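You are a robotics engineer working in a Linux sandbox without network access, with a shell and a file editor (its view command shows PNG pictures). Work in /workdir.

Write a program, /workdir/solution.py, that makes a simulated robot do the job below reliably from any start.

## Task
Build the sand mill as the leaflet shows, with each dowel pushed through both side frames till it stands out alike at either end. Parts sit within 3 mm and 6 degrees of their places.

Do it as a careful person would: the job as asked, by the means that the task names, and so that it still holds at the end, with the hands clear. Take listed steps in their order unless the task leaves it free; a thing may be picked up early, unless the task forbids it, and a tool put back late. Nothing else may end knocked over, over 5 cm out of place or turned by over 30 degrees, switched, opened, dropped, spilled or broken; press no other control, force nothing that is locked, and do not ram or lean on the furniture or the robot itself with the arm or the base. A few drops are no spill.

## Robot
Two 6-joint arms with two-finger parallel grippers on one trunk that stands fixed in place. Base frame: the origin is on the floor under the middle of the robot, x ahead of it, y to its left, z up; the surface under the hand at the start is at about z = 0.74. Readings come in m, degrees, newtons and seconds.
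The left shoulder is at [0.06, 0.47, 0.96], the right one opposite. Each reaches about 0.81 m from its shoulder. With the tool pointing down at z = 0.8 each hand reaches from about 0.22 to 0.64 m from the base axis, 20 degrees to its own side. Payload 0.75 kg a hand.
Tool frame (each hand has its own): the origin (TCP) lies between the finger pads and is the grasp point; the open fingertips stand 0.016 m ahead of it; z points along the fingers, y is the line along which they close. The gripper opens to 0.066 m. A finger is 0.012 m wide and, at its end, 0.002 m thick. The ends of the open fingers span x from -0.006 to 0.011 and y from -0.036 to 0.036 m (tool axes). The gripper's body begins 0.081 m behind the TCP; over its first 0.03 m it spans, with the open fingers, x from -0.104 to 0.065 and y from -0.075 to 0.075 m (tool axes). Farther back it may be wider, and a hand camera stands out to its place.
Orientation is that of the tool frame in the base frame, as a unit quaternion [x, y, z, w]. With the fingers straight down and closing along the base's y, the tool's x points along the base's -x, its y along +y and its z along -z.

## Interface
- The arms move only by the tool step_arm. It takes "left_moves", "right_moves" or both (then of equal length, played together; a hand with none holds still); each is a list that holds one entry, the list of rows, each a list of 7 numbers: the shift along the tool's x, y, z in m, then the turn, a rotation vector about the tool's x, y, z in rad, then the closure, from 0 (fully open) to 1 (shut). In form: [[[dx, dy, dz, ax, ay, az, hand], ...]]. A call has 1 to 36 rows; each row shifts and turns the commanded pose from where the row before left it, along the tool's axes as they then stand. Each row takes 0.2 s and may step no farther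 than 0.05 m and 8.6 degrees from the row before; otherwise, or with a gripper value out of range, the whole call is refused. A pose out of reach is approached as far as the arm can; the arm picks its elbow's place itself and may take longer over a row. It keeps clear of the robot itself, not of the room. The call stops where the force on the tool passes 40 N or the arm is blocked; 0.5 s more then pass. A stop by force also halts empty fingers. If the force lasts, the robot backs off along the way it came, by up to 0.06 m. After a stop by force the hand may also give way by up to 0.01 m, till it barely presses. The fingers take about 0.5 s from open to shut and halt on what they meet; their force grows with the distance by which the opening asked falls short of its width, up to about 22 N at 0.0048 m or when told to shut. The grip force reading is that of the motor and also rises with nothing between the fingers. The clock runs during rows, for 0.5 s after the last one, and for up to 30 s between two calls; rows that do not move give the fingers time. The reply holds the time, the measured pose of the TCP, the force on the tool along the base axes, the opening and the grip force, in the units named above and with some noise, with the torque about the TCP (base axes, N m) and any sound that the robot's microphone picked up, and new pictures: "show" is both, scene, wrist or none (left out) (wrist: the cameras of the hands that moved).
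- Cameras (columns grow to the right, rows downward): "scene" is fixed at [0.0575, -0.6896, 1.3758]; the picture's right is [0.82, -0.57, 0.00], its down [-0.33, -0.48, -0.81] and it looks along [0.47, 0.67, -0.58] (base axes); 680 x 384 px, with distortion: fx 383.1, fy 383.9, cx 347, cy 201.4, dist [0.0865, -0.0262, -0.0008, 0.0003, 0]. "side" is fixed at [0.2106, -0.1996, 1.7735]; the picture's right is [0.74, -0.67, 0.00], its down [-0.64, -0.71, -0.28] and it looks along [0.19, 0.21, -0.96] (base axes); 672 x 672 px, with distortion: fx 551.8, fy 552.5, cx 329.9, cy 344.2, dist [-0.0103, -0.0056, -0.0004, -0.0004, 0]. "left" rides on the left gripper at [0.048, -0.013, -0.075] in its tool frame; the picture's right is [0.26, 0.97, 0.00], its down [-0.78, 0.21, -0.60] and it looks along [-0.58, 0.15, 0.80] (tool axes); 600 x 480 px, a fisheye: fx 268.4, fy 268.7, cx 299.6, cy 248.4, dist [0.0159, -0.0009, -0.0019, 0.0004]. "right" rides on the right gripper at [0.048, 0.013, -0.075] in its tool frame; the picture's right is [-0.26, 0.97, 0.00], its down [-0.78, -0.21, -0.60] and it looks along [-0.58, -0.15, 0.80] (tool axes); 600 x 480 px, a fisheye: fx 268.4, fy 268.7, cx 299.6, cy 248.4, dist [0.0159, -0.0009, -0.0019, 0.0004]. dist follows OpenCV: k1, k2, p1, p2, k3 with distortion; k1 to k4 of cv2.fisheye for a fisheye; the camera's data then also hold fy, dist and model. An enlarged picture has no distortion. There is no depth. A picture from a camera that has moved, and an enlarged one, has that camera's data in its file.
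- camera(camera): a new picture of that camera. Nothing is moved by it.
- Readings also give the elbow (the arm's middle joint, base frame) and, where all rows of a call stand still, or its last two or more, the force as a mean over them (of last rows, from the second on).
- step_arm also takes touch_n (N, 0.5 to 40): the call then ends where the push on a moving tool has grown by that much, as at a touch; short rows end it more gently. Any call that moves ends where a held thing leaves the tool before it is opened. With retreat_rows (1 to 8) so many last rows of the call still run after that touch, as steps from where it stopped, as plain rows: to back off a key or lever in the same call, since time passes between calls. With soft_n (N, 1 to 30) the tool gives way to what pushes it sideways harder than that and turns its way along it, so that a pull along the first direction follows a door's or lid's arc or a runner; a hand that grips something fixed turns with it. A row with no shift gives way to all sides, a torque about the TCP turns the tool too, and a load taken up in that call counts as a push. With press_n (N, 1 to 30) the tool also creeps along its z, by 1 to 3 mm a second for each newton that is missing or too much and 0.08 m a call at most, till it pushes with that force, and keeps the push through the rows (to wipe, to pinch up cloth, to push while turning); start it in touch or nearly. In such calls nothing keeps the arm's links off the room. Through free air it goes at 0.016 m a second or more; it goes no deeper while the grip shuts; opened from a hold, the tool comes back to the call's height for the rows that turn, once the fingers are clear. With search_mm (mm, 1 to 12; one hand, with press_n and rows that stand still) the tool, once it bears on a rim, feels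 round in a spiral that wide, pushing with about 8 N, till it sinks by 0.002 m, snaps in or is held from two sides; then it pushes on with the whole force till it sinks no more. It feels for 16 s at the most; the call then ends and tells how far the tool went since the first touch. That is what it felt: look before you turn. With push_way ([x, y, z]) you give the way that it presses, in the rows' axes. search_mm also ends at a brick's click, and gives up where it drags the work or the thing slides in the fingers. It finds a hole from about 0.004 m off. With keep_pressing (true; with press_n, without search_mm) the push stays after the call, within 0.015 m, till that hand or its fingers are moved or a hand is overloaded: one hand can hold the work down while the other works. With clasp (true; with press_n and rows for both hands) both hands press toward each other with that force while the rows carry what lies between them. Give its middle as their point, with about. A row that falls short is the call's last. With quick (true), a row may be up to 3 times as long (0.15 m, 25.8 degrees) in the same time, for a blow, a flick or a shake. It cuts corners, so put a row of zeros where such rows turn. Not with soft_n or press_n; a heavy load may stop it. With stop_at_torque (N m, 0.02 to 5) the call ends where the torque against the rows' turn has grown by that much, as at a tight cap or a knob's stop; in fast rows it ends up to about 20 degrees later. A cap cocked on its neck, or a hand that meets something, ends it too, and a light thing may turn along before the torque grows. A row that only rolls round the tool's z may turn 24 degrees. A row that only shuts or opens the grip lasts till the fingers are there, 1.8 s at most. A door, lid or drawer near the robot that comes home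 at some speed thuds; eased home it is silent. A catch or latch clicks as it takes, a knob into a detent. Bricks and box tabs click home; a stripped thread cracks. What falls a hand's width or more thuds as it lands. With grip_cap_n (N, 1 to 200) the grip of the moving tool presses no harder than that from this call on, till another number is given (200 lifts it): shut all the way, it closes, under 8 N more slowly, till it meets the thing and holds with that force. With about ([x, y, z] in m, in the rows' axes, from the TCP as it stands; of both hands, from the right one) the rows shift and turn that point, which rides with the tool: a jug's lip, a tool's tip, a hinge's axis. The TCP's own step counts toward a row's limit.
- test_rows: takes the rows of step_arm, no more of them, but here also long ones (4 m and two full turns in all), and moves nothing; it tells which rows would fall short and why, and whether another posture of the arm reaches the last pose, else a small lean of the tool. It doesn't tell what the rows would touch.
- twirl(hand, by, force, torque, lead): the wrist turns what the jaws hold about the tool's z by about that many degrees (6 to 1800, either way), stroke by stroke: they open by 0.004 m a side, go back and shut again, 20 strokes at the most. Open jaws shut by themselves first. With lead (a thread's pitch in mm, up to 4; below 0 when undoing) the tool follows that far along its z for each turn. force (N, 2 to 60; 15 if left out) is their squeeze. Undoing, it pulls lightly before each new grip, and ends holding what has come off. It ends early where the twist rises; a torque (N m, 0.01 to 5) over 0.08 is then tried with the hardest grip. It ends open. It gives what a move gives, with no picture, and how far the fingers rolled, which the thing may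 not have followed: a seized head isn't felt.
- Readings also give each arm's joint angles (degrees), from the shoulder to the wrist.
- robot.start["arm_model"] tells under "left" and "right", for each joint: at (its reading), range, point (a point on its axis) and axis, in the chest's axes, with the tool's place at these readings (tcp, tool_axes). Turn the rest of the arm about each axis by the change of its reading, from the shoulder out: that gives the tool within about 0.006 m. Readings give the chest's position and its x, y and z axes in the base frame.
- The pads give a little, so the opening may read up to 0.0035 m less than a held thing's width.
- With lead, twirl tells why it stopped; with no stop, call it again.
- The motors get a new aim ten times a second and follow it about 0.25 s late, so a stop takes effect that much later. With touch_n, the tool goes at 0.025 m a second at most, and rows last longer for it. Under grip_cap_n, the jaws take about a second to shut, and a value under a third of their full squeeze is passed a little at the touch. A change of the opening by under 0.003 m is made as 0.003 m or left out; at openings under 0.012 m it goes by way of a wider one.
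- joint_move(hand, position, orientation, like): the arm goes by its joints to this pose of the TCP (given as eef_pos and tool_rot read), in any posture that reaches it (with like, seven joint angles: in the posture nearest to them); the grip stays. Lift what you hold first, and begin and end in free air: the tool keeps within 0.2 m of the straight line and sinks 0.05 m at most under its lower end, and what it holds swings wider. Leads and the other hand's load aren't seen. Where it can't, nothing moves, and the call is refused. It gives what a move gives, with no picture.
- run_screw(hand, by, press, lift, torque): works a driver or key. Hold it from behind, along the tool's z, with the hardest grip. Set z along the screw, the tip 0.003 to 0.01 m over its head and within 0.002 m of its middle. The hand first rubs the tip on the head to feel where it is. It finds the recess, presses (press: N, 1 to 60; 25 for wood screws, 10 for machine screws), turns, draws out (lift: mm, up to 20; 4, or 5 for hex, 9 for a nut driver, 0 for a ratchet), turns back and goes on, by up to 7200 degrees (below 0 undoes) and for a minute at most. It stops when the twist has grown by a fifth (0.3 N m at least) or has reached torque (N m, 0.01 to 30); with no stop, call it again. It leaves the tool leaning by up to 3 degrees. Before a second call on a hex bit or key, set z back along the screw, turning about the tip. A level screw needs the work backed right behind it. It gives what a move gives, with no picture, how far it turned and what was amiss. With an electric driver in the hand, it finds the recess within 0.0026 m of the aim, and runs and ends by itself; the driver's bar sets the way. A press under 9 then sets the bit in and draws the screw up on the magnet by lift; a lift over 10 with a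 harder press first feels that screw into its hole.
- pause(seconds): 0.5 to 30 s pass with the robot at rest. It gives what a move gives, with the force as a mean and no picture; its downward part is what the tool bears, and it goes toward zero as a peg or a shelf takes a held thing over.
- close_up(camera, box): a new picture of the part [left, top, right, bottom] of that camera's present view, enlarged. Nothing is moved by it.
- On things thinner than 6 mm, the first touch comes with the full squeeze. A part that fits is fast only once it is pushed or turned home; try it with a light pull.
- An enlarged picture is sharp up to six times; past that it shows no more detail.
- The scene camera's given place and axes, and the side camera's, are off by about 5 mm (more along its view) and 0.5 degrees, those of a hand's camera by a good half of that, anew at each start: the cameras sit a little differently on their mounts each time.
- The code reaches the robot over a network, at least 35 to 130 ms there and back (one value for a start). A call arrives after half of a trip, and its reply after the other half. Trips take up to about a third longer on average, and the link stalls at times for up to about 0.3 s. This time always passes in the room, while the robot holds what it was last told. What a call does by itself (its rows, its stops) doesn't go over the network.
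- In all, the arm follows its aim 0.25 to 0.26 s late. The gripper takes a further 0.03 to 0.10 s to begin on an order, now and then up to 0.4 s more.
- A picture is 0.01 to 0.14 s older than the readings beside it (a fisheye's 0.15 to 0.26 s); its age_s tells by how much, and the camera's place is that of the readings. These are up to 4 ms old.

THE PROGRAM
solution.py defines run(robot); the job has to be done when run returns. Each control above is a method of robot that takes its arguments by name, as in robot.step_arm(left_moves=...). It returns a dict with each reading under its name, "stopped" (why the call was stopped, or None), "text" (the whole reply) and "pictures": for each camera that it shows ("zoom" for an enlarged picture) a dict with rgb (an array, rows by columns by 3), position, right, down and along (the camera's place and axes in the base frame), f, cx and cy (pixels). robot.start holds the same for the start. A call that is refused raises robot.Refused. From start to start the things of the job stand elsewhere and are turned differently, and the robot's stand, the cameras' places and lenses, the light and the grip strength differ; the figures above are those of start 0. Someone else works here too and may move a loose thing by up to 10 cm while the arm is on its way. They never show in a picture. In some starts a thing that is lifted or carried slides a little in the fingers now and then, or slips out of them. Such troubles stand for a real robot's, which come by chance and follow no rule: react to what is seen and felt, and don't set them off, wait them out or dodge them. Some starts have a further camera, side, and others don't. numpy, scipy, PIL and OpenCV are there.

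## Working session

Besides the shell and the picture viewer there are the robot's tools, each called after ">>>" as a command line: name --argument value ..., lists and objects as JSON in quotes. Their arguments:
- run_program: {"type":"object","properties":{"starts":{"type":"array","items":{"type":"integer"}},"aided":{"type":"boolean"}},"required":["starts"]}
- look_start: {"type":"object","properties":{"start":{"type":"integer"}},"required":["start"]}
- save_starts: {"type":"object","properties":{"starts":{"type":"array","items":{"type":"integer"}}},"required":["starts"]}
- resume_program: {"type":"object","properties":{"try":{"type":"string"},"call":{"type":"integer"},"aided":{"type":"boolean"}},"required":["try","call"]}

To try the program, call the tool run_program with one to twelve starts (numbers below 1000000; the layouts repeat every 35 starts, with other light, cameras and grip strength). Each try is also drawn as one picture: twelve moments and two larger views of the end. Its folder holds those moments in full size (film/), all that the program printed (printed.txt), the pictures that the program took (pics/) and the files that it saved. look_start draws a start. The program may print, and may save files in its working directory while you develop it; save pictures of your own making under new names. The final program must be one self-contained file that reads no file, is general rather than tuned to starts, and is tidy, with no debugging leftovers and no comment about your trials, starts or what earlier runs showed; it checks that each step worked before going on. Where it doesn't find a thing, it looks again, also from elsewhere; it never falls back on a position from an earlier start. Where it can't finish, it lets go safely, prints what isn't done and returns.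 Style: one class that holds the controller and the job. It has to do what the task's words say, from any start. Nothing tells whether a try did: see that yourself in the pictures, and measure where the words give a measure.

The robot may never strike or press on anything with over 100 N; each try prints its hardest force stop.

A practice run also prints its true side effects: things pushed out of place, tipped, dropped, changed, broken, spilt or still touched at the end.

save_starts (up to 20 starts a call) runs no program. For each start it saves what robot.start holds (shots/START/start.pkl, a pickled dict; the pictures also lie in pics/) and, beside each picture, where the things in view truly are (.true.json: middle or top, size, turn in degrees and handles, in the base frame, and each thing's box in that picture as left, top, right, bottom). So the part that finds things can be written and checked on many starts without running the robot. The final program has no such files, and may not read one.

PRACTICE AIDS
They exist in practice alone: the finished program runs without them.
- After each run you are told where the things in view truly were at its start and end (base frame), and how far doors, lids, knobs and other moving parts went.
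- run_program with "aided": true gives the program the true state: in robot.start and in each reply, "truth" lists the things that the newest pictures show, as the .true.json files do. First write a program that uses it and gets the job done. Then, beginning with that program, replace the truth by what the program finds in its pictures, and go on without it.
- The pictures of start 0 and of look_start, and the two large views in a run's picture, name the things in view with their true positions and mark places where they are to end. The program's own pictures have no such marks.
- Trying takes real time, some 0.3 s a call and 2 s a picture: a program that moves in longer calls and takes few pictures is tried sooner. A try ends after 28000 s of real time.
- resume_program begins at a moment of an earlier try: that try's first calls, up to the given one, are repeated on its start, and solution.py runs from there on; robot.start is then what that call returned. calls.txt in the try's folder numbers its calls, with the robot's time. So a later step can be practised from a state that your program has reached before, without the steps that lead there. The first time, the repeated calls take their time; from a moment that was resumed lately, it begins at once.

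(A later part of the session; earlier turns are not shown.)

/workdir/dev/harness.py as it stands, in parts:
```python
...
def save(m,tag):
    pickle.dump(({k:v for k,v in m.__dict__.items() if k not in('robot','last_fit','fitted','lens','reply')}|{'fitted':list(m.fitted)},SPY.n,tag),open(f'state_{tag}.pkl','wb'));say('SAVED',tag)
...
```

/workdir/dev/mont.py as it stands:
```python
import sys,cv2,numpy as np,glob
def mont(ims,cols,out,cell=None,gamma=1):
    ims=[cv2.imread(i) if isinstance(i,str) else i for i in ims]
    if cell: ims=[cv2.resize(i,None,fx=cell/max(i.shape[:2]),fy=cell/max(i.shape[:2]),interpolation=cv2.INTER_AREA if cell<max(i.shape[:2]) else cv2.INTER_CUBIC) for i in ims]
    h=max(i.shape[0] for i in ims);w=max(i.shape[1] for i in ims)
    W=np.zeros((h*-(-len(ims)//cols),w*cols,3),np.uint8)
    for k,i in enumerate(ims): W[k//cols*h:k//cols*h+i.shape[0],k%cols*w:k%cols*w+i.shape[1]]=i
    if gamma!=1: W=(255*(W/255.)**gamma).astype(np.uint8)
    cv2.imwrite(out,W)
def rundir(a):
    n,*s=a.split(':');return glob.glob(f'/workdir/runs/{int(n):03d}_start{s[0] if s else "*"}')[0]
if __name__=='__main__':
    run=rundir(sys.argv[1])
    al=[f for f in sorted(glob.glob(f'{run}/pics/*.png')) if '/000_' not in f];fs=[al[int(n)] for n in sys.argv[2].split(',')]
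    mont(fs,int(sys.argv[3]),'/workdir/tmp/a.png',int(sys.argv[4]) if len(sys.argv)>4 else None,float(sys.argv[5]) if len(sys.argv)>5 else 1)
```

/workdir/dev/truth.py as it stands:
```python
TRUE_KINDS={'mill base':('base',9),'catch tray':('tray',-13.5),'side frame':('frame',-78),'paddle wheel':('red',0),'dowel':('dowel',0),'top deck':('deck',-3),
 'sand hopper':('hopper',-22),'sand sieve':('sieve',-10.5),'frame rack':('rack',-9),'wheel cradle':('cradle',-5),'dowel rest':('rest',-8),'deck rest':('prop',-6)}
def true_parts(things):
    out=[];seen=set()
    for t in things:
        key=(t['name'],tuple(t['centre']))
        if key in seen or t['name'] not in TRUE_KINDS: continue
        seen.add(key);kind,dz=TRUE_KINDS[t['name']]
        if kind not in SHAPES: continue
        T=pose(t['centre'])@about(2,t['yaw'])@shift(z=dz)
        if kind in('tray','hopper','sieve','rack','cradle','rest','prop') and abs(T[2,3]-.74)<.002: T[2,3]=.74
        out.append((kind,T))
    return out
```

>>> run_program --starts '[1008,1013,1016,1017,1018,1019,1020,1021]' --aided true

```text
start 1008: the program ran to its end; ended at 1781 s after 1243 calls; force stops 0; side effects: none; picture: runs/073_start1008/film.png
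truly, at the start (base frame, m): mill base middle [0.486, 0.05, 0.749], turned -83.0 degrees; catch tray middle [0.287, -0.001, 0.753], turned -66.0 degrees; side frame middle [0.545, 0.275, 0.836], turned -121.0 degrees; side frame middle [0.499, 0.303, 0.836], turned -121.0 degrees; paddle wheel middle [0.384, -0.142, 0.768], turned -3.0 degrees; paddle wheel middle [0.29, -0.114, 0.768], turned -25.0 degrees; dowel middle [0.278, -0.195, 0.755], turned -89.0 degrees; dowel middle [0.279, -0.239, 0.755], turned -89.0 degrees; dowel middle [0.279, -0.283, 0.755], turned -89.0 degrees; dowel middle [0.28, -0.327, 0.755], turned -89.0 degrees; top deck middle [0.52, -0.245, 0.755], turned -98.0 degrees; sand hopper middle [0.378, 0.291, 0.762], turned 73.0 degrees; sand sieve middle [0.273, 0.387, 0.75], turned 41.0 degrees; frame rack middle [0.522, 0.289, 0.749], turned -121.0 degrees; dowel rest middle [0.279, -0.26, 0.748], turned -89.0 degrees; wheel cradle middle [0.405, -0.27, 0.745], turned -90.0 degrees
truly, at the end (base frame, m): mill base middle [0.421, 0.092, 0.749], turned 150.0 degrees; catch tray middle [0.42, 0.092, 0.759], turned 150.0 degrees; side frame middle [0.408, 0.07, 0.836], turned -30.0 degrees; side frame middle [0.433, 0.114, 0.836], turned -30.0 degrees; paddle wheel middle [0.442, 0.081, 0.811], turned 150.0 degrees; paddle wheel middle [0.399, 0.107, 0.851], turned 160.0 degrees; dowel middle [0.441, 0.08, 0.812], turned 150.0 degrees; dowel middle [0.398, 0.105, 0.852], turned -30.0 degrees; dowel middle [0.485, 0.055, 0.909], turned -30.0 degrees; dowel middle [0.357, 0.129, 0.909], turned 150.0 degrees; top deck middle [0.421, 0.092, 0.901], turned -30.0 degrees; sand hopper middle [0.408, 0.099, 0.912], turned -56.0 degrees;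 sand sieve middle [0.408, 0.099, 0.937], turned -169.0 degrees
DONE ['tray', 'frame 2', 'frame 1', 'dowel 4', 'yellow', 'dowel 3', 'red', 'deck', 'dowel 2', 'dowel 1', 'hopper', 'sieve'] t 1780.6 calls 1243 cpu 143.263326988

start 1013: the program ran to its end; ended at 1659 s after 1155 calls; force stops 0; side effects: none; picture: runs/073_start1013/film.png
truly, at the start (base frame, m): mill base middle [0.541, 0.109, 0.749], turned 3.0 degrees; catch tray middle [0.342, 0.062, 0.753], turned -35.0 degrees; side frame middle [0.624, 0.32, 0.836], turned -89.0 degrees; side frame middle [0.57, 0.319, 0.836], turned -89.0 degrees; paddle wheel middle [0.44, -0.257, 0.772], turned 174.0 degrees; paddle wheel middle [0.539, -0.061, 0.768], turned -73.0 degrees; dowel middle [0.323, -0.141, 0.755], turned -82.0 degrees; dowel middle [0.329, -0.185, 0.755], turned -82.0 degrees; dowel middle [0.335, -0.228, 0.755], turned -82.0 degrees; dowel middle [0.341, -0.272, 0.755], turned -82.0 degrees; top deck middle [0.564, -0.223, 0.755], turned -93.0 degrees; sand hopper middle [0.424, 0.415, 0.762], turned 119.0 degrees; sand sieve middle [0.421, -0.046, 0.75], turned 107.0 degrees; dowel rest middle [0.332, -0.206, 0.748], turned -82.0 degrees; wheel cradle middle [0.459, -0.258, 0.745], turned -97.0 degrees; deck rest middle [0.564, -0.223, 0.746], turned -93.0 degrees
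truly, at the end (base frame, m): mill base middle [0.404, 0.169, 0.749], turned 150.0 degrees; catch tray middle [0.404, 0.169, 0.759], turned -30.0 degrees; side frame middle [0.391, 0.148, 0.836], turned -30.0 degrees; side frame middle [0.416, 0.191, 0.836], turned -30.0 degrees; paddle wheel middle [0.424, 0.158, 0.811], turned 150.0 degrees; paddle wheel middle [0.382, 0.184, 0.851], turned -30.0 degrees; dowel middle [0.424, 0.157, 0.812], turned 150.0 degrees; dowel middle [0.382, 0.183, 0.852], turned -30.0 degrees; dowel middle [0.468, 0.132, 0.909], turned -30.0 degrees; dowel middle [0.34, 0.207, 0.909], turned 150.0 degrees; top deck middle [0.403, 0.169, 0.901], turned -30.0 degrees; sand hopper middle [0.391, 0.176, 0.912], turned 84.0 degrees; sand sieve middle [0.391, 0.176, 0.937], turned 177.0 degrees
DONE ['tray', 'frame 1', 'frame 2', 'dowel 1', 'yellow', 'dowel 2', 'red', 'deck', 'dowel 3', 'dowel 4', 'hopper', 'sieve'] t 1659.0 calls 1155 cpu 137.78946355

start 1016: the program ran to its end; ended at 1457 s after 1019 calls; force stops 0; side effects: none; picture: runs/073_start1016/film.png
truly, at the start (base frame, m): mill base middle [0.551, 0.055, 0.749], turned 22.0 degrees; catch tray middle [0.323, 0.088, 0.753], turned -179.0 degrees; side frame middle [0.58, 0.267, 0.836], turned -95.0 degrees; side frame middle [0.527, 0.272, 0.836], turned -95.0 degrees; paddle wheel middle [0.383, -0.029, 0.768], turned 46.0 degrees; paddle wheel middle [0.472, -0.129, 0.768], turned 159.0 degrees; dowel middle [0.336, -0.123, 0.755], turned -95.0 degrees; dowel middle [0.332, -0.167, 0.755], turned -95.0 degrees; dowel middle [0.328, -0.211, 0.755], turned -95.0 degrees; dowel middle [0.324, -0.254, 0.755], turned -95.0 degrees; top deck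 middle [0.605, -0.208, 0.755], turned -86.0 degrees; sand hopper middle [0.356, 0.23, 0.762], turned -140.0 degrees; sand sieve middle [0.38, 0.38, 0.75], turned 150.0 degrees; dowel rest middle [0.33, -0.188, 0.748], turned -95.0 degrees; frame rack middle [0.553, 0.27, 0.749], turned -95.0 degrees; wheel cradle middle [0.455, -0.27, 0.745], turned -90.0 degrees
truly, at the end (base frame, m): mill base middle [0.364, 0.107, 0.749], turned 1.0 degrees; catch tray middle [0.364, 0.107, 0.759], turned 1.0 degrees; side frame middle [0.364, 0.081, 0.836], turned -179.0 degrees; side frame middle [0.364, 0.132, 0.836], turned -179.0 degrees; paddle wheel middle [0.34, 0.106, 0.811], turned -180.0 degrees; paddle wheel middle [0.39, 0.108, 0.851], turned -180.0 degrees; dowel middle [0.34, 0.105, 0.812], turned -180.0 degrees; dowel middle [0.39, 0.106, 0.852], turned -180.0 degrees; dowel middle [0.29, 0.107, 0.909], turned -180.0 degrees; dowel middle [0.438, 0.108, 0.909], turned -179.0 degrees; top deck middle [0.364, 0.106, 0.901], turned -179.0 degrees; sand hopper middle [0.377, 0.107, 0.912], turned -150.0 degrees; sand sieve middle [0.377, 0.107, 0.937], turned 40.0 degrees
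DONE ['tray', 'frame 1', 'frame 2', 'dowel 4', 'yellow', 'dowel 3', 'red', 'deck', 'dowel 2', 'dowel 1', 'hopper', 'sieve'] t 1456.6 calls 1019 cpu 126.995390246

start 1017: the program ran to its end; ended at 1858 s after 1325 calls; force stops 0; side effects: none; picture: runs/073_start1017/film.png
truly, at the start (base frame, m): mill base middle [0.367, 0.104, 0.749], turned -92.0 degrees; catch tray middle [0.302, 0.288, 0.753], turned 2.0 degrees; side frame middle [0.456, 0.487, 0.836], turned -60.0 degrees; side frame middle [0.409, 0.461, 0.836], turned -60.0 degrees; paddle wheel middle [0.368, -0.14, 0.772], turned 0.0 degrees; paddle wheel middle [0.49, 0.203, 0.768], turned 33.0 degrees; dowel middle [0.242, 0.008, 0.755], turned -93.0 degrees; dowel middle [0.24, -0.035, 0.755], turned -93.0 degrees; dowel middle [0.237, -0.079, 0.755], turned -93.0 degrees; dowel middle [0.234, -0.123, 0.755], turned -93.0 degrees; top deck middle [0.5, -0.154, 0.755], turned -113.0 degrees; sand hopper middle [0.248, 0.506, 0.762], turned -139.0 degrees; sand sieve middle [0.234, 0.107, 0.75], turned 37.0 degrees; wheel cradle middle [0.343, -0.115, 0.745], turned -95.0 degrees; dowel rest middle [0.238, -0.057, 0.748], turned -93.0 degrees; frame rack middle [0.432, 0.474, 0.749], turned -60.0 degrees
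truly, at the end (base frame, m): mill base middle [0.402, 0.097, 0.749], turned 167.0 degrees; catch tray middle [0.402, 0.097, 0.759], turned -13.0 degrees; side frame middle [0.396, 0.073, 0.836], turned -13.0 degrees; side frame middle [0.407, 0.122, 0.836], turned -13.0 degrees; paddle wheel middle [0.425, 0.093, 0.811], turned 167.0 degrees; paddle wheel middle [0.376, 0.105, 0.851], turned -17.0 degrees; dowel middle [0.424, 0.091, 0.812], turned 167.0 degrees; dowel middle [0.376, 0.103, 0.852], turned 167.0 degrees; dowel middle [0.474, 0.081, 0.909], turned 167.0 degrees; dowel middle [0.329, 0.115, 0.909], turned 167.0 degrees; top deck middle [0.401, 0.098, 0.901], turned -13.0 degrees; sand hopper middle [0.387, 0.101, 0.912], turned -23.0 degrees; sand sieve middle [0.386, 0.101, 0.937], turned -135.0 degrees; frame rack middle [0.431, 0.473, 0.749], turned -61.0 degrees
Setback: the arm stopped in row 16 (left hand): the held thing left the tool; the commanded pose is now the measured one
Setback: a small move leads out of reach
Setback: a small move leads out of reach
DONE ['tray', 'frame 1', 'frame 2', 'dowel 4', 'yellow', 'dowel 3', 'red', 'deck', 'dowel 2', 'dowel 1', 'hopper', 'sieve'] t 1857.8 calls 1325 cpu 162.763041754

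start 1018: the program ran to its end; ended at 1154 s after 730 calls; force stops 0; side effects: none; picture: runs/073_start1018/film.png
truly, at the start (base frame, m): mill base middle [0.363, -0.075, 0.749], turned -1.0 degrees; catch tray middle [0.322, 0.147, 0.753], turned 10.0 degrees; side frame middle [0.616, 0.26, 0.836], turned -89.0 degrees; side frame middle [0.562, 0.259, 0.836], turned -89.0 degrees; paddle wheel middle [0.442, 0.037, 0.768], turned -67.0 degrees; paddle wheel middle [0.568, -0.096, 0.768], turned 69.0 degrees; dowel middle [0.269, -0.219, 0.755], turned -75.0 degrees; dowel middle [0.28, -0.261, 0.755], turned -75.0 degrees; dowel middle [0.292, -0.304, 0.755], turned -75.0 degrees; dowel middle [0.303, -0.346, 0.755], turned -75.0 degrees; top deck middle [0.524, -0.309, 0.755], turned -69.0 degrees; sand hopper middle [0.364, 0.425, 0.762], turned -180.0 degrees; sand sieve middle [0.441, 0.375, 0.75], turned -111.0 degrees; dowel rest middle [0.286, -0.282, 0.748], turned -75.0 degrees; wheel cradle middle [0.405, -0.27, 0.745], turned -90.0 degrees
truly, at the end (base frame, m): mill base middle [0.365, -0.078, 0.749], turned 0.0 degrees; catch tray middle [0.365, -0.078, 0.759], turned 180.0 degrees; side frame middle [0.365, -0.102, 0.836], turned 0.0 degrees; side frame middle [0.365, -0.053, 0.836], turned 0.0 degrees; paddle wheel middle [0.389, -0.079, 0.811], turned -166.0 degrees; paddle wheel middle [0.339, -0.078, 0.851], turned -120.0 degrees; dowel middle [0.389, -0.077, 0.812], turned 179.0 degrees; dowel middle [0.339, -0.077, 0.852], turned -177.0 degrees; dowel middle [0.292, -0.304, 0.755], turned -75.0 degrees; dowel middle [0.303, -0.347, 0.755], turned -75.0 degrees; top deck middle [0.39, -0.135, 0.786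], turned -9.0 degrees; sand hopper middle [0.364, 0.425, 0.762], turned -180.0 degrees; sand sieve middle [0.441, 0.375, 0.75], turned -111.0 degrees
Setback: the arm stopped in row 12 (right hand): the held thing left the tool; the commanded pose is now the measured one
Setback: the red isn't where it was
Setback: the arm stopped in row 13 (right hand): the held thing left the tool; the commanded pose is now the measured one
Giving up: the deck can't be found
NOT DONE ['tray', 'frame 1', 'frame 2', 'dowel 1', 'yellow', 'dowel 2', 'red'] t 1153.9 calls 730 cpu 118.009203312

start 1019: the program ran to its end; ended at 1844 s after 1234 calls; force stops 0; side effects: none; picture: runs/073_start1019/film.png
truly, at the start (base frame, m): mill base middle [0.623, -0.089, 0.749], turned 55.0 degrees; catch tray middle [0.385, -0.025, 0.753], turned -162.0 degrees; side frame middle [0.503, 0.294, 0.836], turned -69.0 degrees; side frame middle [0.452, 0.275, 0.836], turned -69.0 degrees; paddle wheel middle [0.399, -0.153, 0.768], turned 85.0 degrees; paddle wheel middle [0.651, -0.254, 0.768], turned 141.0 degrees; dowel middle [0.359, -0.27, 0.755], turned -91.0 degrees; dowel middle [0.358, -0.314, 0.755], turned -91.0 degrees; dowel middle [0.357, -0.358, 0.755], turned -91.0 degrees; dowel middle [0.357, -0.402, 0.755], turned -91.0 degrees; top deck middle [0.549, -0.353, 0.755], turned -95.0 degrees; sand hopper middle [0.337, 0.209, 0.762], turned -143.0 degrees; sand sieve middle [0.399, 0.106, 0.75], turned -19.0 degrees; dowel rest middle [0.358, -0.336, 0.748], turned -91.0 degrees; wheel cradle middle [0.455, -0.32, 0.745], turned -90.0 degrees; frame rack middle [0.478, 0.284, 0.749], turned -69.0 degrees
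truly, at the end (base frame, m): mill base middle [0.418, -0.134, 0.749], turned 15.0 degrees; catch tray middle [0.419, -0.133, 0.759], turned 15.0 degrees; side frame middle [0.425, -0.158, 0.836], turned 15.0 degrees; side frame middle [0.412, -0.109, 0.836], turned 15.0 degrees; paddle wheel middle [0.442, -0.129, 0.811], turned 15.0 degrees; paddle wheel middle [0.394, -0.142, 0.851], turned -165.0 degrees; dowel middle [0.442, -0.128, 0.812], turned -165.0 degrees; dowel middle [0.393, -0.14, 0.852], turned -165.0 degrees; dowel middle [0.49, -0.114, 0.909], turned -165.0 degrees; dowel middle [0.347, -0.152, 0.909], turned -165.0 degrees; top deck middle [0.419, -0.133, 0.901], turned 15.0 degrees; sand hopper middle [0.405, -0.137, 0.912], turned -73.0 degrees; sand sieve middle [0.404, -0.137, 0.937], turned 54.0 degrees
Setback: the arm stopped in row 10 (left hand): the held thing left the tool; the commanded pose is now the measured one
DONE ['tray', 'frame 1', 'frame 2', 'dowel 4', 'yellow', 'dowel 3', 'red', 'deck', 'dowel 2', 'dowel 1', 'hopper', 'sieve'] t 1844.3 calls 1234 cpu 149.580785713

start 1020: the program ran to its end; ended at 1556 s after 1123 calls; force stops 0; side effects: none; picture: runs/073_start1020/film.png
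truly, at the start (base frame, m): mill base middle [0.588, 0.122, 0.749], turned 4.0 degrees; catch tray middle [0.406, 0.313, 0.753], turned -19.0 degrees; side frame middle [0.663, 0.421, 0.836], turned -68.0 degrees; side frame middle [0.613, 0.401, 0.836], turned -68.0 degrees; paddle wheel middle [0.37, 0.077, 0.768], turned 71.0 degrees; paddle wheel middle [0.512, -0.158, 0.772], turned -88.0 degrees; dowel middle [0.369, -0.006, 0.755], turned -91.0 degrees; dowel middle [0.368, -0.05, 0.755], turned -91.0 degrees; dowel middle [0.367, -0.094, 0.755], turned -91.0 degrees; dowel middle [0.366, -0.138, 0.755], turned -91.0 degrees; top deck middle [0.624, -0.098, 0.755], turned -98.0 degrees; sand hopper middle [0.402, 0.506, 0.762], turned -157.0 degrees; sand sieve middle [0.411, 0.18, 0.75], turned 127.0 degrees; dowel rest middle [0.368, -0.071, 0.748], turned -91.0 degrees; wheel cradle middle [0.511, -0.11, 0.745], turned -88.0 degrees; deck rest middle [0.624, -0.098, 0.746], turned -98.0 degrees
truly, at the end (base frame, m): mill base middle [0.421, 0.124, 0.749], turned 0.0 degrees; catch tray middle [0.422, 0.123, 0.759], turned 0.0 degrees; side frame middle [0.421, 0.099, 0.836], turned 0.0 degrees; side frame middle [0.421, 0.149, 0.836], turned 0.0 degrees; paddle wheel middle [0.445, 0.125, 0.811], turned -180.0 degrees; paddle wheel middle [0.395, 0.125, 0.851], turned 0.0 degrees; dowel middle [0.445, 0.123, 0.812], turned -180.0 degrees; dowel middle [0.395, 0.124, 0.852], turned -180.0 degrees; dowel middle [0.495, 0.125, 0.909], turned 0.0 degrees; dowel middle [0.347, 0.124, 0.909], turned 180.0 degrees; top deck middle [0.421, 0.124, 0.901], turned 0.0 degrees; sand hopper middle [0.407, 0.124, 0.912], turned 103.0 degrees; sand sieve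 middle [0.408, 0.124, 0.937], turned 29.0 degrees
DONE ['tray', 'frame 1', 'frame 2', 'dowel 4', 'yellow', 'dowel 3', 'red', 'deck', 'dowel 2', 'dowel 1', 'hopper', 'sieve'] t 1555.6 calls 1123 cpu 139.192753354

start 1021: the program ran to its end; ended at 1328 s after 945 calls; force stops 0; side effects: none; picture: runs/073_start1021/film.png
truly, at the start (base frame, m): mill base middle [0.5, 0.088, 0.749], turned 107.0 degrees; catch tray middle [0.313, 0.239, 0.753], turned -115.0 degrees; side frame middle [0.607, 0.371, 0.836], turned -78.0 degrees; side frame middle [0.554, 0.36, 0.836], turned -78.0 degrees; paddle wheel middle [0.317, -0.018, 0.768], turned -79.0 degrees; paddle wheel middle [0.426, -0.404, 0.768], turned -94.0 degrees; dowel middle [0.324, -0.142, 0.755], turned -76.0 degrees; dowel middle [0.334, -0.185, 0.755], turned -76.0 degrees; dowel middle [0.345, -0.228, 0.755], turned -76.0 degrees; dowel middle [0.355, -0.271, 0.755], turned -76.0 degrees; top deck middle [0.572, -0.269, 0.755], turned -99.0 degrees; sand hopper middle [0.432, 0.353, 0.762], turned 166.0 degrees; sand sieve middle [0.355, 0.108, 0.75], turned 77.0 degrees; dowel rest middle [0.339, -0.206, 0.748], turned -76.0 degrees; wheel cradle middle [0.455, -0.22, 0.745], turned -90.0 degrees; frame rack middle [0.58, 0.366, 0.749], turned -78.0 degrees
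truly, at the end (base frame, m): mill base middle [0.372, -0.043, 0.749], turned 0.0 degrees; catch tray middle [0.372, -0.044, 0.759], turned -180.0 degrees; side frame middle [0.372, -0.068, 0.836], turned 0.0 degrees; side frame middle [0.371, -0.019, 0.836], turned 0.0 degrees; paddle wheel middle [0.396, -0.045, 0.811], turned 0.0 degrees; paddle wheel middle [0.346, -0.045, 0.851], turned -180.0 degrees; dowel middle [0.395, -0.043, 0.812], turned -180.0 degrees; dowel middle [0.346, -0.044, 0.852], turned 0.0 degrees; dowel middle [0.445, -0.044, 0.909], turned -180.0 degrees; dowel middle [0.298, -0.044, 0.909], turned -180.0 degrees; top deck middle [0.372, -0.043, 0.901], turned 0.0 degrees; sand hopper middle [0.358, -0.044, 0.912], turned -135.0 degrees; sand sieve middle [0.358, -0.043, 0.937], turned -33.0 degrees
DONE ['tray', 'frame 1', 'frame 2', 'dowel 1', 'yellow', 'dowel 2', 'red', 'deck', 'dowel 3', 'dowel 4', 'hopper', 'sieve'] t 1328.0 calls 945 cpu 119.840642676
```

```bash
cd /workdir && cp tmp/final_v1.py solution.py; grep -a -n "SETBACK\|SAVED" runs/073_start1018/log.txt | cut -c1-250; grep -a -n "SETBACK" runs/073_start1017/log.txt runs/073_start1019/log.txt | cut -c1-300
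```

```text
247:[21 32s] SAVED 21_survey
274:[40 85s] SAVED 40_place_base
334:[80 134s] SAVED 80_seat
405:[131 209s] SAVED 131_seat
476:[182 278s] SAVED 182_seat
546:[235 374s] SAVED 235_axle
547:[235 374s] SETBACK ('the arm stopped in row 12 (right hand): the held thing left the tool; the commanded pose is now the measured one',) ['assemble', 'g', 'g', 'axle', 'g', 'go', 'g', 'step_aside', 'g', 'go', 'travel', 'follow', 'send', 'send'] 
566:[243 385s] SAVED 243_recover
1005:[467 696s] SAVED 467_axle
1062:[510 786s] SAVED 510_axle
1063:[510 786s] SETBACK ("the red isn't where it was", 'red') ['assemble', 'g', 'g', 'axle', 'g', 'take_up', 'g', 'fetch', 'g', 'pick', 'g', 'grip'] 
1086:[517 800s] SAVED 517_recover
1435:[643 952s] SAVED 643_axle
1454:[659 991s] SAVED 659_seat
1455:[659 991s] SETBACK ('the arm stopped in row 13 (right hand): the held thing left the tool; the commanded pose is now the measured one',) ['assemble', 'g', 'g', 'seat', 'g', 'go', 'travel', 'follow', 'send', 'send'] 
1630:[728 1139s] SAVED 728_survey
1631:[728 1139s] SAVED 728_recover
runs/073_start1017/log.txt:428:[146 265s] SETBACK ('the arm stopped in row 16 (left hand): the held thing left the tool; the commanded pose is now the measured one',) ['assemble', 'g', 'g', 'seat', 'g', 'go', 'travel', 'follow', 'send', 'send'] 
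runs/073_start1017/log.txt:1724:[664 1010s] SETBACK ('a small move leads out of reach',) ['assemble', 'g', 'g', 'axle', 'g', 'push_home', 'feed', 'twist', 'play'] 
runs/073_start1017/log.txt:2072:[813 1207s] SETBACK ('a small move leads out of reach',) ['g', 'g', 'recover', 'g', 'settle', 'g', 'resume', 'g', 'push_home', 'feed', 'twist', 'play'] 
runs/073_start1019/log.txt:646:[305 546s] SETBACK ('the arm stopped in row 10 (left hand): the held thing left the tool; the commanded pose is now the measured one',) ['assemble', 'g', 'g', 'axle', 'g', 'take_up', 'g', 'go', 'travel', 'follow', 'send', 'send'] 
```

View /workdir/runs/073_start1018/film.png

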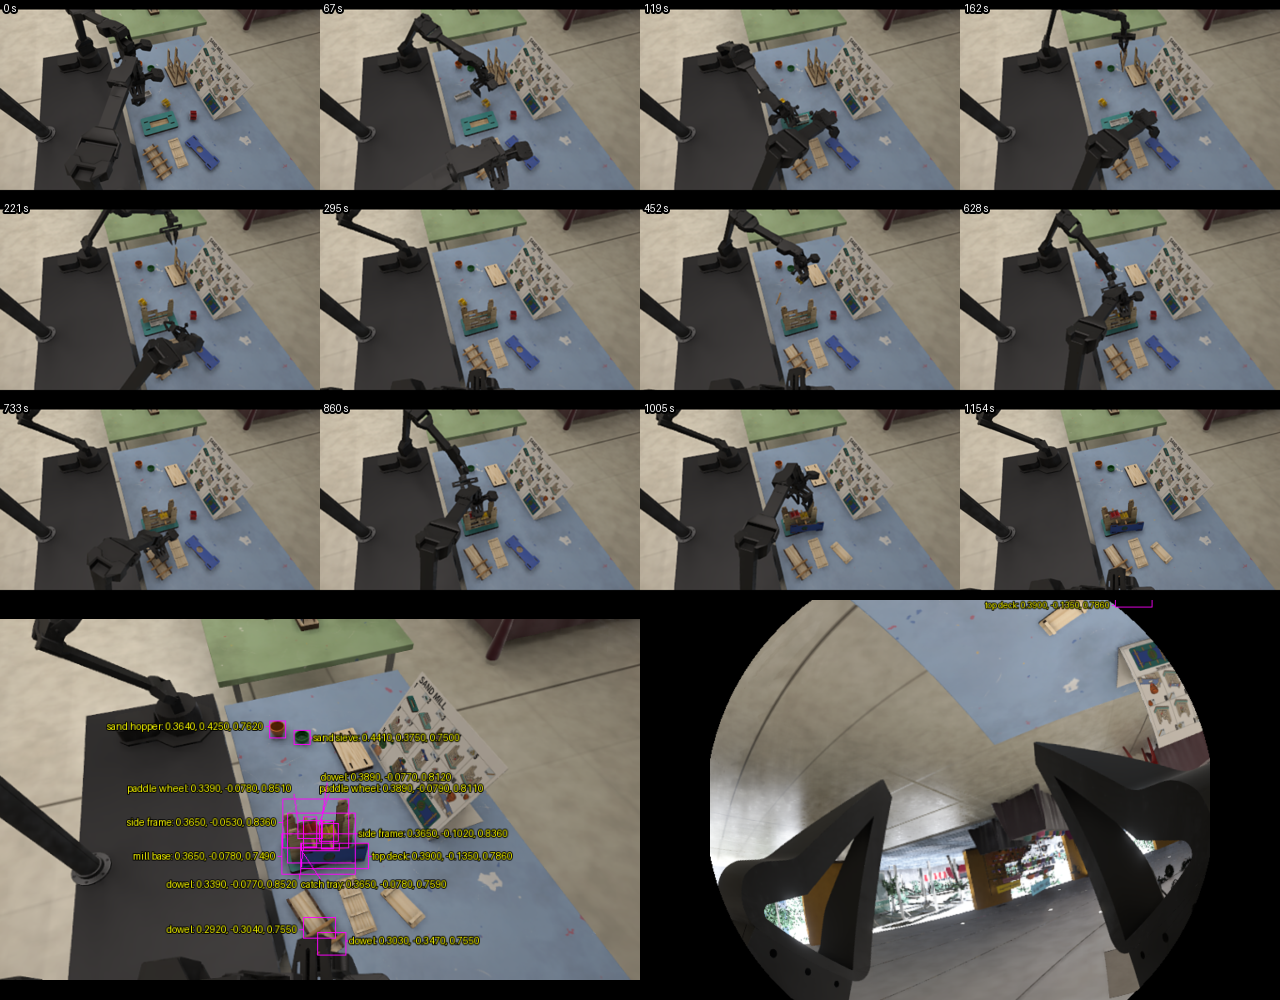

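```bash
cd /workdir && sed -n '1436,1640p' runs/073_start1018/log.txt | grep -av "merits" | cut -c1-170 | head -120; cat dev/lib.py | head -60
```

```text
[643 952s] seat deck 27 ['frame 1', 'frame 2'] base
[643 952s] empty_hands
[643 952s] fetch deck
[643 952s] pick right deck 6
[643 952s] grip right deck 6
[644 957s] go right True
[644 957s]    creep left [ 0.83 -0.08 -0.12]
[647 967s]   m714 p259 r deck: True  sh 0.89/0.78 n 229 sur 5 [ 0.2 -1.2 -0.6 -0.1 -0.2 -0.2]
[647 967s]    creep left [ 1.02 -0.22  0.05]
[650 970s]   m715 p260 r deck: True  sh 0.89/0.79 n 211 sur 3 [-0.5  0.3  0.2 -0.   0.   0. ]
[653 974s]   trim right [ -0.5  -0.5 -21.2   0.   -0.    0. ] -> [ 0.2 -0.5 -0.9  0.1  0.1  0.1]
[654 975s]    -> right tcp [ 527.81 -307.65  765.65] open 53.2 F [-1.1, -0.5, 0.9] grip 30.1
[655 978s] check_hold right 2 3
[656 978s]   m716 p261 r deck: True  sh 0.84/0.76 n 190 sur 0 [-0.4 -0.   0.4  0.   0.1  0.1]
[656 978s] step_aside left
[656 978s] go left False
[658 988s] go right
[659 991s]   TEXT stopped in row 13 (right hand): the held thing left the tool; the commanded pose is now the measured one heard: thud | stopped in row 13 (right hand): t
[659 991s] SAVED 659_seat
[659 991s] SETBACK ('the arm stopped in row 13 (right hand): the held thing left the tool; the commanded pose is now the measured one',) ['assemble', 'g', 'g', 'seat', 'g
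[659 991s] recover False
[660 993s] withdraw left
[660 993s] withdraw right
[662 995s] find deck
[662 995s] watch right []
[665 1000s] watch right []
[667 1005s]    sighting deck 0.0 m0.19 [ 406.6 -258.1   91. ] 180
[667 1005s]    sighting deck 0.0 m0.11 [258.3  92.8  67.4] 180
[667 1005s]    sighting deck 0.0 m0.38 [ 764.6 -537.2  130.8] 180
[667 1005s]    sighting deck 0.0 m0.37 [ 757.5 -526.   -52.9] 180
[667 1005s]    sighting deck 0.0 m0.37 [ 731.1 -495.4  131.5] 180
[667 1005s]    sighting deck 0.0 m0.34 [ 664.  -387.8  116.4] 180
[667 1005s]    sighting deck 0.0 m0.34 [ 664.  -388.2  -64.5] 180
[667 1005s]    sighting deck 0.0 m0.31 [ 690.7 -337.9   -9.9] 180
[667 1005s]    sighting deck 0.0 m0.29 [459.8  36.  121.2] 180
[667 1005s]    sighting deck 0.0 m0.29 [ 802.9 -523.4   -7.2] 180
[667 1005s] watch right []
[669 1010s] watch left []
[671 1012s]    creep right [ 0.75 -0.03 -0.1 ]
[673 1016s]    sighting deck 0.0 m0.16 [ 409.6 -223.7  -93.7] 180
[673 1016s]    sighting deck 0.0 m0.35 [450.8 107.4  62.1] 180
[673 1016s]    sighting deck 0.0 m0.34 [ 455.3  111.3 -121.7] 180
[673 1016s]    sighting deck 0.0 m0.33 [406.4 139.7 -71.5] 180
[673 1016s]    sighting deck 0.0 m0.33 [ 470.   158.9 -115.8] 180
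[673 1016s]    sighting deck 0.0 m0.33 [485.4 202.   75.6] 180
[673 1016s]    sighting deck 0.0 m0.33 [ 480.7  194.7 -107.4] 180
[673 1016s]    sighting deck 0.0 m0.32 [443.3 249.7   6.9] 180
[673 1016s]    sighting deck 0.0 m0.32 [395.  172.9 -75. ] 180
[673 1016s] watch right []
[675 1022s] watch left []
[678 1029s]    sighting deck 0.0 m0.29 [ 408.  -252.3   91.6] 180
[678 1029s]    sighting deck 0.0 m0.24 [ 408.4 -227.2   89.5] 180
[678 1029s]    sighting deck 0.0 m0.34 [408.8 107.6 -72.7] 180
[678 1029s]    sighting deck 0.0 m0.34 [390.9 178.1 -70.8] 180
[678 1029s]    sighting deck 0.0 m0.34 [ 445.5  101.7 -114.2] 180
[678 1029s]    sighting deck 0.0 m0.33 [484.4 203.9  76. ] 180
[678 1029s]    sighting deck 0.0 m0.32 [404.1 133.6 112.6] 180
[678 1029s]    sighting deck 0.0 m0.32 [ 433.8  241.  -172.3] 180
[678 1029s]    sighting deck 0.0 m0.32 [ 431.4  242.8 -171.7] 180
[678 1029s]    sighting deck 0.0 m0.32 [ 471.7  167.3 -113. ] 180
[678 1029s] survey_anew deck
[678 1029s] survey
[678 1029s] empty_hands
[678 1029s] step_aside right
[678 1029s] go right False
[679 1035s] go left
[681 1038s] step_aside right
[681 1038s] go right False
[681 1038s] go left
[681 1038s]    creep right [-0.13 -1.01 -0.43]
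[683 1041s] step_aside right
[683 1041s] go right False
[683 1041s] go left
[685 1044s] step_aside right
[685 1044s] go right False
[685 1044s] go left
[687 1046s] step_aside left
[687 1046s] go left False
[688 1049s] go right
[690 1054s] step_aside left
[690 1054s] go left False
[690 1054s] go right
[692 1056s] step_aside left
[692 1056s] go left False
[692 1056s] go right
[694 1059s] step_aside left
[694 1059s] go left False
[694 1059s] go right
[696 1062s]   m717 p273 r base: True  sh 0.59/0.38 n 27 sur 0 [-0.1 -0.5 -0.  -0.   0.  -0.1]
[696 1062s]   m718 p272 r base: True  sh 0.50/0.39 n 108 sur 0 [-0.3  0.1 -0.1 -0.   0.   0.1]
[696 1062s]   m719 p268 l base: True  sh 0.64/0.47 n 74 sur 0 [-0.4 -0.3 -0.   0.  -0.  -0. ]
[696 1062s]   m720 p269 l base: None
[696 1062s]   m721 p274 r base: None
[696 1062s]   m722 p275 r base: False  sh 0.25/0.07 n 70 sur 0 [ 0.3 -0.1 -0.  -0.  -0.  -0. ]
[696 1062s]   m723 p270 l base: None
[696 1062s]   m724 p271 l base: True  sh 0.85/0.60 n 47 sur 1 [ 1.1  0.3 -0.1 -0.  -0.1  0. ]
[696 1062s] TABLE [ 0.2  -0.64  0.74] [0.95 0.66 0.74]
[696 1062s]    sighting deck 0.0 m0.39 [ 408.  -255.7   90.4] 180
[696 1062s]    sighting deck 0.0 m0.25 [ 525.6 -287.3  109. ] 180
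[696 1062s]    sighting deck 0.0 m0.16 [926.5 -48.6 -79. ] 180
[696 1062s]    sighting deck 0.0 m0.15 [909.9 -46.4 -64.7] 180
[696 1062s]    sighting deck 0.0 m0.15 [ 836.9 -130.1  171.7] 180
[696 1062s]    sighting deck 0.0 m0.11 [ 860.8 -104.8  177.5] 180
[696 1062s] watch left []
[698 1069s] watch left []
[700 1073s] watch left []
[702 1077s] watch left []
[704 1082s] watch right []
[706 1086s] watch right []
[708 1090s] watch right []
[710 1093s] watch right []
[712 1096s]   m725 p281 r base: True  sh 0.82/0.74 n 19 sur 0 [ 0.2 -0.  -0.1  0.  -0.   0. ]
[712 1096s]   m726 p282 r base: True  sh 0.39/0.10 n 38 sur 1 [ 0.1  0.5  0.5  0.1 -0.   0. ]
[712 1096s]   m727 p273 r base: True  sh 0.60/0.38 n 26 sur 0 [-0.  -0.2 -0.  -0.   0.  -0. ]
[712 1096s]   m728 p272 r base: True  sh 0.48/0.39 n 116 sur 0 [-0.2  0.1 -0.1  0.   0.1  0. ]
[712 1096s]   m729 p280 r base: False  sh 0.28/0.13 n 77 sur 0 [ 0.1  0.3  0.1  0.  -0.  -0.1]
[712 1096s]   m730 p268 l base: True  sh 0.64/0.47 n 74 sur 1 [-0.4 -0.3 -0.   0.   0.  -0.1]
[712 1096s]   m731 p277 l base: True  sh 0.80/0.51 n 95 sur 1 [ 0.7 -0.4  0.3 -0.1  0.   0. ]
[712 1096s]   m732 p269 l base: None
[712 1096s]   m733 p276 l base: True  sh 0.90/0.67 n 89 sur 0 [ 0.3  0.   0.2 -0.   0.   0.1]
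import sys,glob,pickle,time
sys.path.insert(0,'/workdir/dev');sys.path.insert(0,'/workdir')
open('/workdir/tmp/all.py','w').write(''.join(open(_f).read() for _f in sorted(glob.glob('/workdir/src/*.py'))))
exec(compile(open('/workdir/tmp/all.py').read(),'/workdir/tmp/all.py','exec'))
np.set_printoptions(precision=4,suppress=True,linewidth=200)
from mont import mont
def cam_T(p): return pose(p['position'],Rotation.from_matrix(np.array([p['right'],p['down'],p['along']]).T).as_matrix())
def mmdeg(T): return np.round(log(T)/np.r_[[MM]*3,[DEG]*3],2)
def draw(pic,items,scale=2,crop=True):
    im=cv2.resize(pic['rgb'][:,:,::-1],None,fx=scale,fy=scale,interpolation=cv2.INTER_CUBIC);al=[]
    for sh,T,hide in items:
        m=marks(pic,sh,T,hide,10000)
        if m is None: continue
        for u,n in zip(m['pixel'],m['normal']):
            c=(u+.5)*scale-.5;t=np.array([-n[1],n[0]])*2
            cv2.line(im,tuple(((c-t)*16).astype(int)),tuple(((c+t)*16).astype(int)),(255,0,255) if scale>2 else (0,255,0),1 if scale>2 else 2,cv2.LINE_AA,4);al.append(c)
    if crop and al:
        a=np.maximum(np.min(al,0)-30,0).astype(int);b=(np.max(al,0)+30).astype(int);im=im[a[1]:b[1],a[0]:b[0]]
    return im
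exec(open('/workdir/dev/truth.py').read())
from tools_layout import things as layout_things
class FakeRobot:
    def __init__(s,start): s.start=start
def set_q(m,q,opening):
    for h in HANDS:
        block=m.block[h];keep=np.exp(-np.abs(q[h]-m.q[h]).sum()/0.8)
        m.cover[block]*=keep;m.cover[:,block]*=keep
        m.loosen(h,(1-keep**2)*spread(.35,.1)+spread(.05,.015));m.local[h]=exp(keep*log(m.local[h]))
        m.local[h+' arm']=forward(q[h]+m.offsets[h]);m.q[h]=q[h];m.opening[h]=opening[h]
def fake(s):
    m=SandMill(FakeRobot(pickle.load(open(f'/workdir/shots/{s}/start.pkl','rb'))));n={}
    for kind,T in true_parts(layout_things(s)):
        n[kind]=n.get(kind,0)+1
        m.add(kind+(f' {n[kind]}' if kind in('frame','dowel','red') else ''),None,T,spread(.5,.5),kind)
    return m
def state(run,tag):
    from mont import rundir
    d=rundir(run);f=sorted(glob.glob(f'{d}/state_{tag}*.pkl'))[0];D=pickle.load(open(f,'rb'))[0]
    m=SandMill.__new__(SandMill);m.shunned={h:[] for h in HANDS};m.__dict__.update(D);m.fitted=dict.fromkeys(D['fitted'])
    st=pickle.load(open('/workdir/shots/0/start.pkl','rb'));m.lens={h:st['pictures'][h] for h in HANDS};return m
if 'say' not in dir():
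    def say(*a): print(*a)
```

```bash
cd /workdir && python3 - <<'E'
from PIL import Image
import glob
fs=sorted(glob.glob('/workdir/runs/073_start1018/pics/*.png'),key=lambda f:int(f.split('/')[-1].split('_')[0]))
print([f.split('/')[-1] for f in fs[-34:]])
W=Image.new('RGB',(450*4,360*2))
for k,f in enumerate(fs[-30:-22]): W.paste(Image.open(f).convert('RGB').resize((450,360)),(450*(k%4),360*(k//4)))
W.save('/workdir/tmp/a.png')
E
```

```text
['692_scene.png', '696_right.png', '699_right.png', '705_right.png', '714_right.png', '717_right.png', '719_right.png', '723_left.png', '725_right.png', '728_left.png', '731_left.png', '733_left.png', '735_left.png', '737_left.png', '740_right.png', '742_right.png', '745_right.png', '747_right.png', '749_left.png', '751_left.png', '753_left.png', '755_left.png', '757_right.png', '759_right.png', '761_right.png', '763_right.png', '765_left.png', '767_left.png', '770_left.png', '772_left.png', '774_right.png', '776_right.png', '778_right.png', '780_right.png']
```

View /workdir/tmp/a.png

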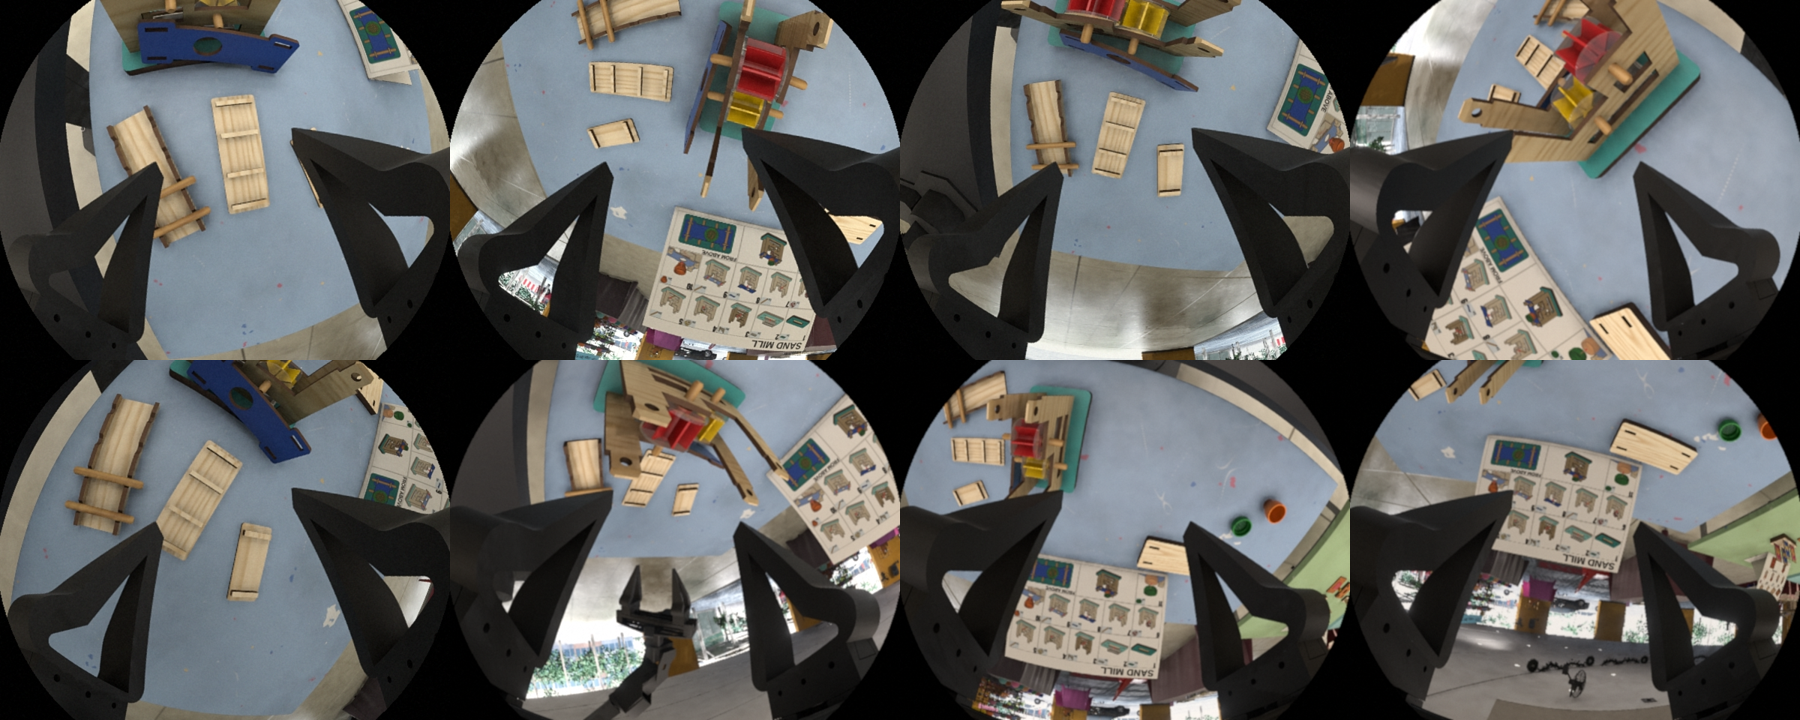

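```bash
cd /workdir && md5sum solution.py tmp/final_v1.py && wc -l solution.py src/*.py && ls runs | tail -20
```

```text
101cb0f15eca0a24aaa3a36a55a1d740  solution.py
101cb0f15eca0a24aaa3a36a55a1d740  tmp/final_v1.py
  2860 solution.py
    94 src/a_head.py
   222 src/b_shapes.py
   280 src/c_vision.py
   147 src/c_vision2.py
   186 src/d_arm.py
   100 src/d_holds.py
   266 src/e_core.py
   132 src/f_sight.py
   188 src/f_sight2.py
   182 src/g_plan.py
   234 src/h_handle.py
   100 src/h_site.py
   594 src/i_job.py
   156 src/k_run.py
  5741 total
071_start1004
071_start1005
071_start1006
071_start1007
072_start1008
072_start1009
072_start1010
072_start1011
072_start1012
072_start1013
072_start1014
072_start1015
073_start1008
073_start1013
073_start1016
073_start1017
073_start1018
073_start1019
073_start1020
073_start1021
```

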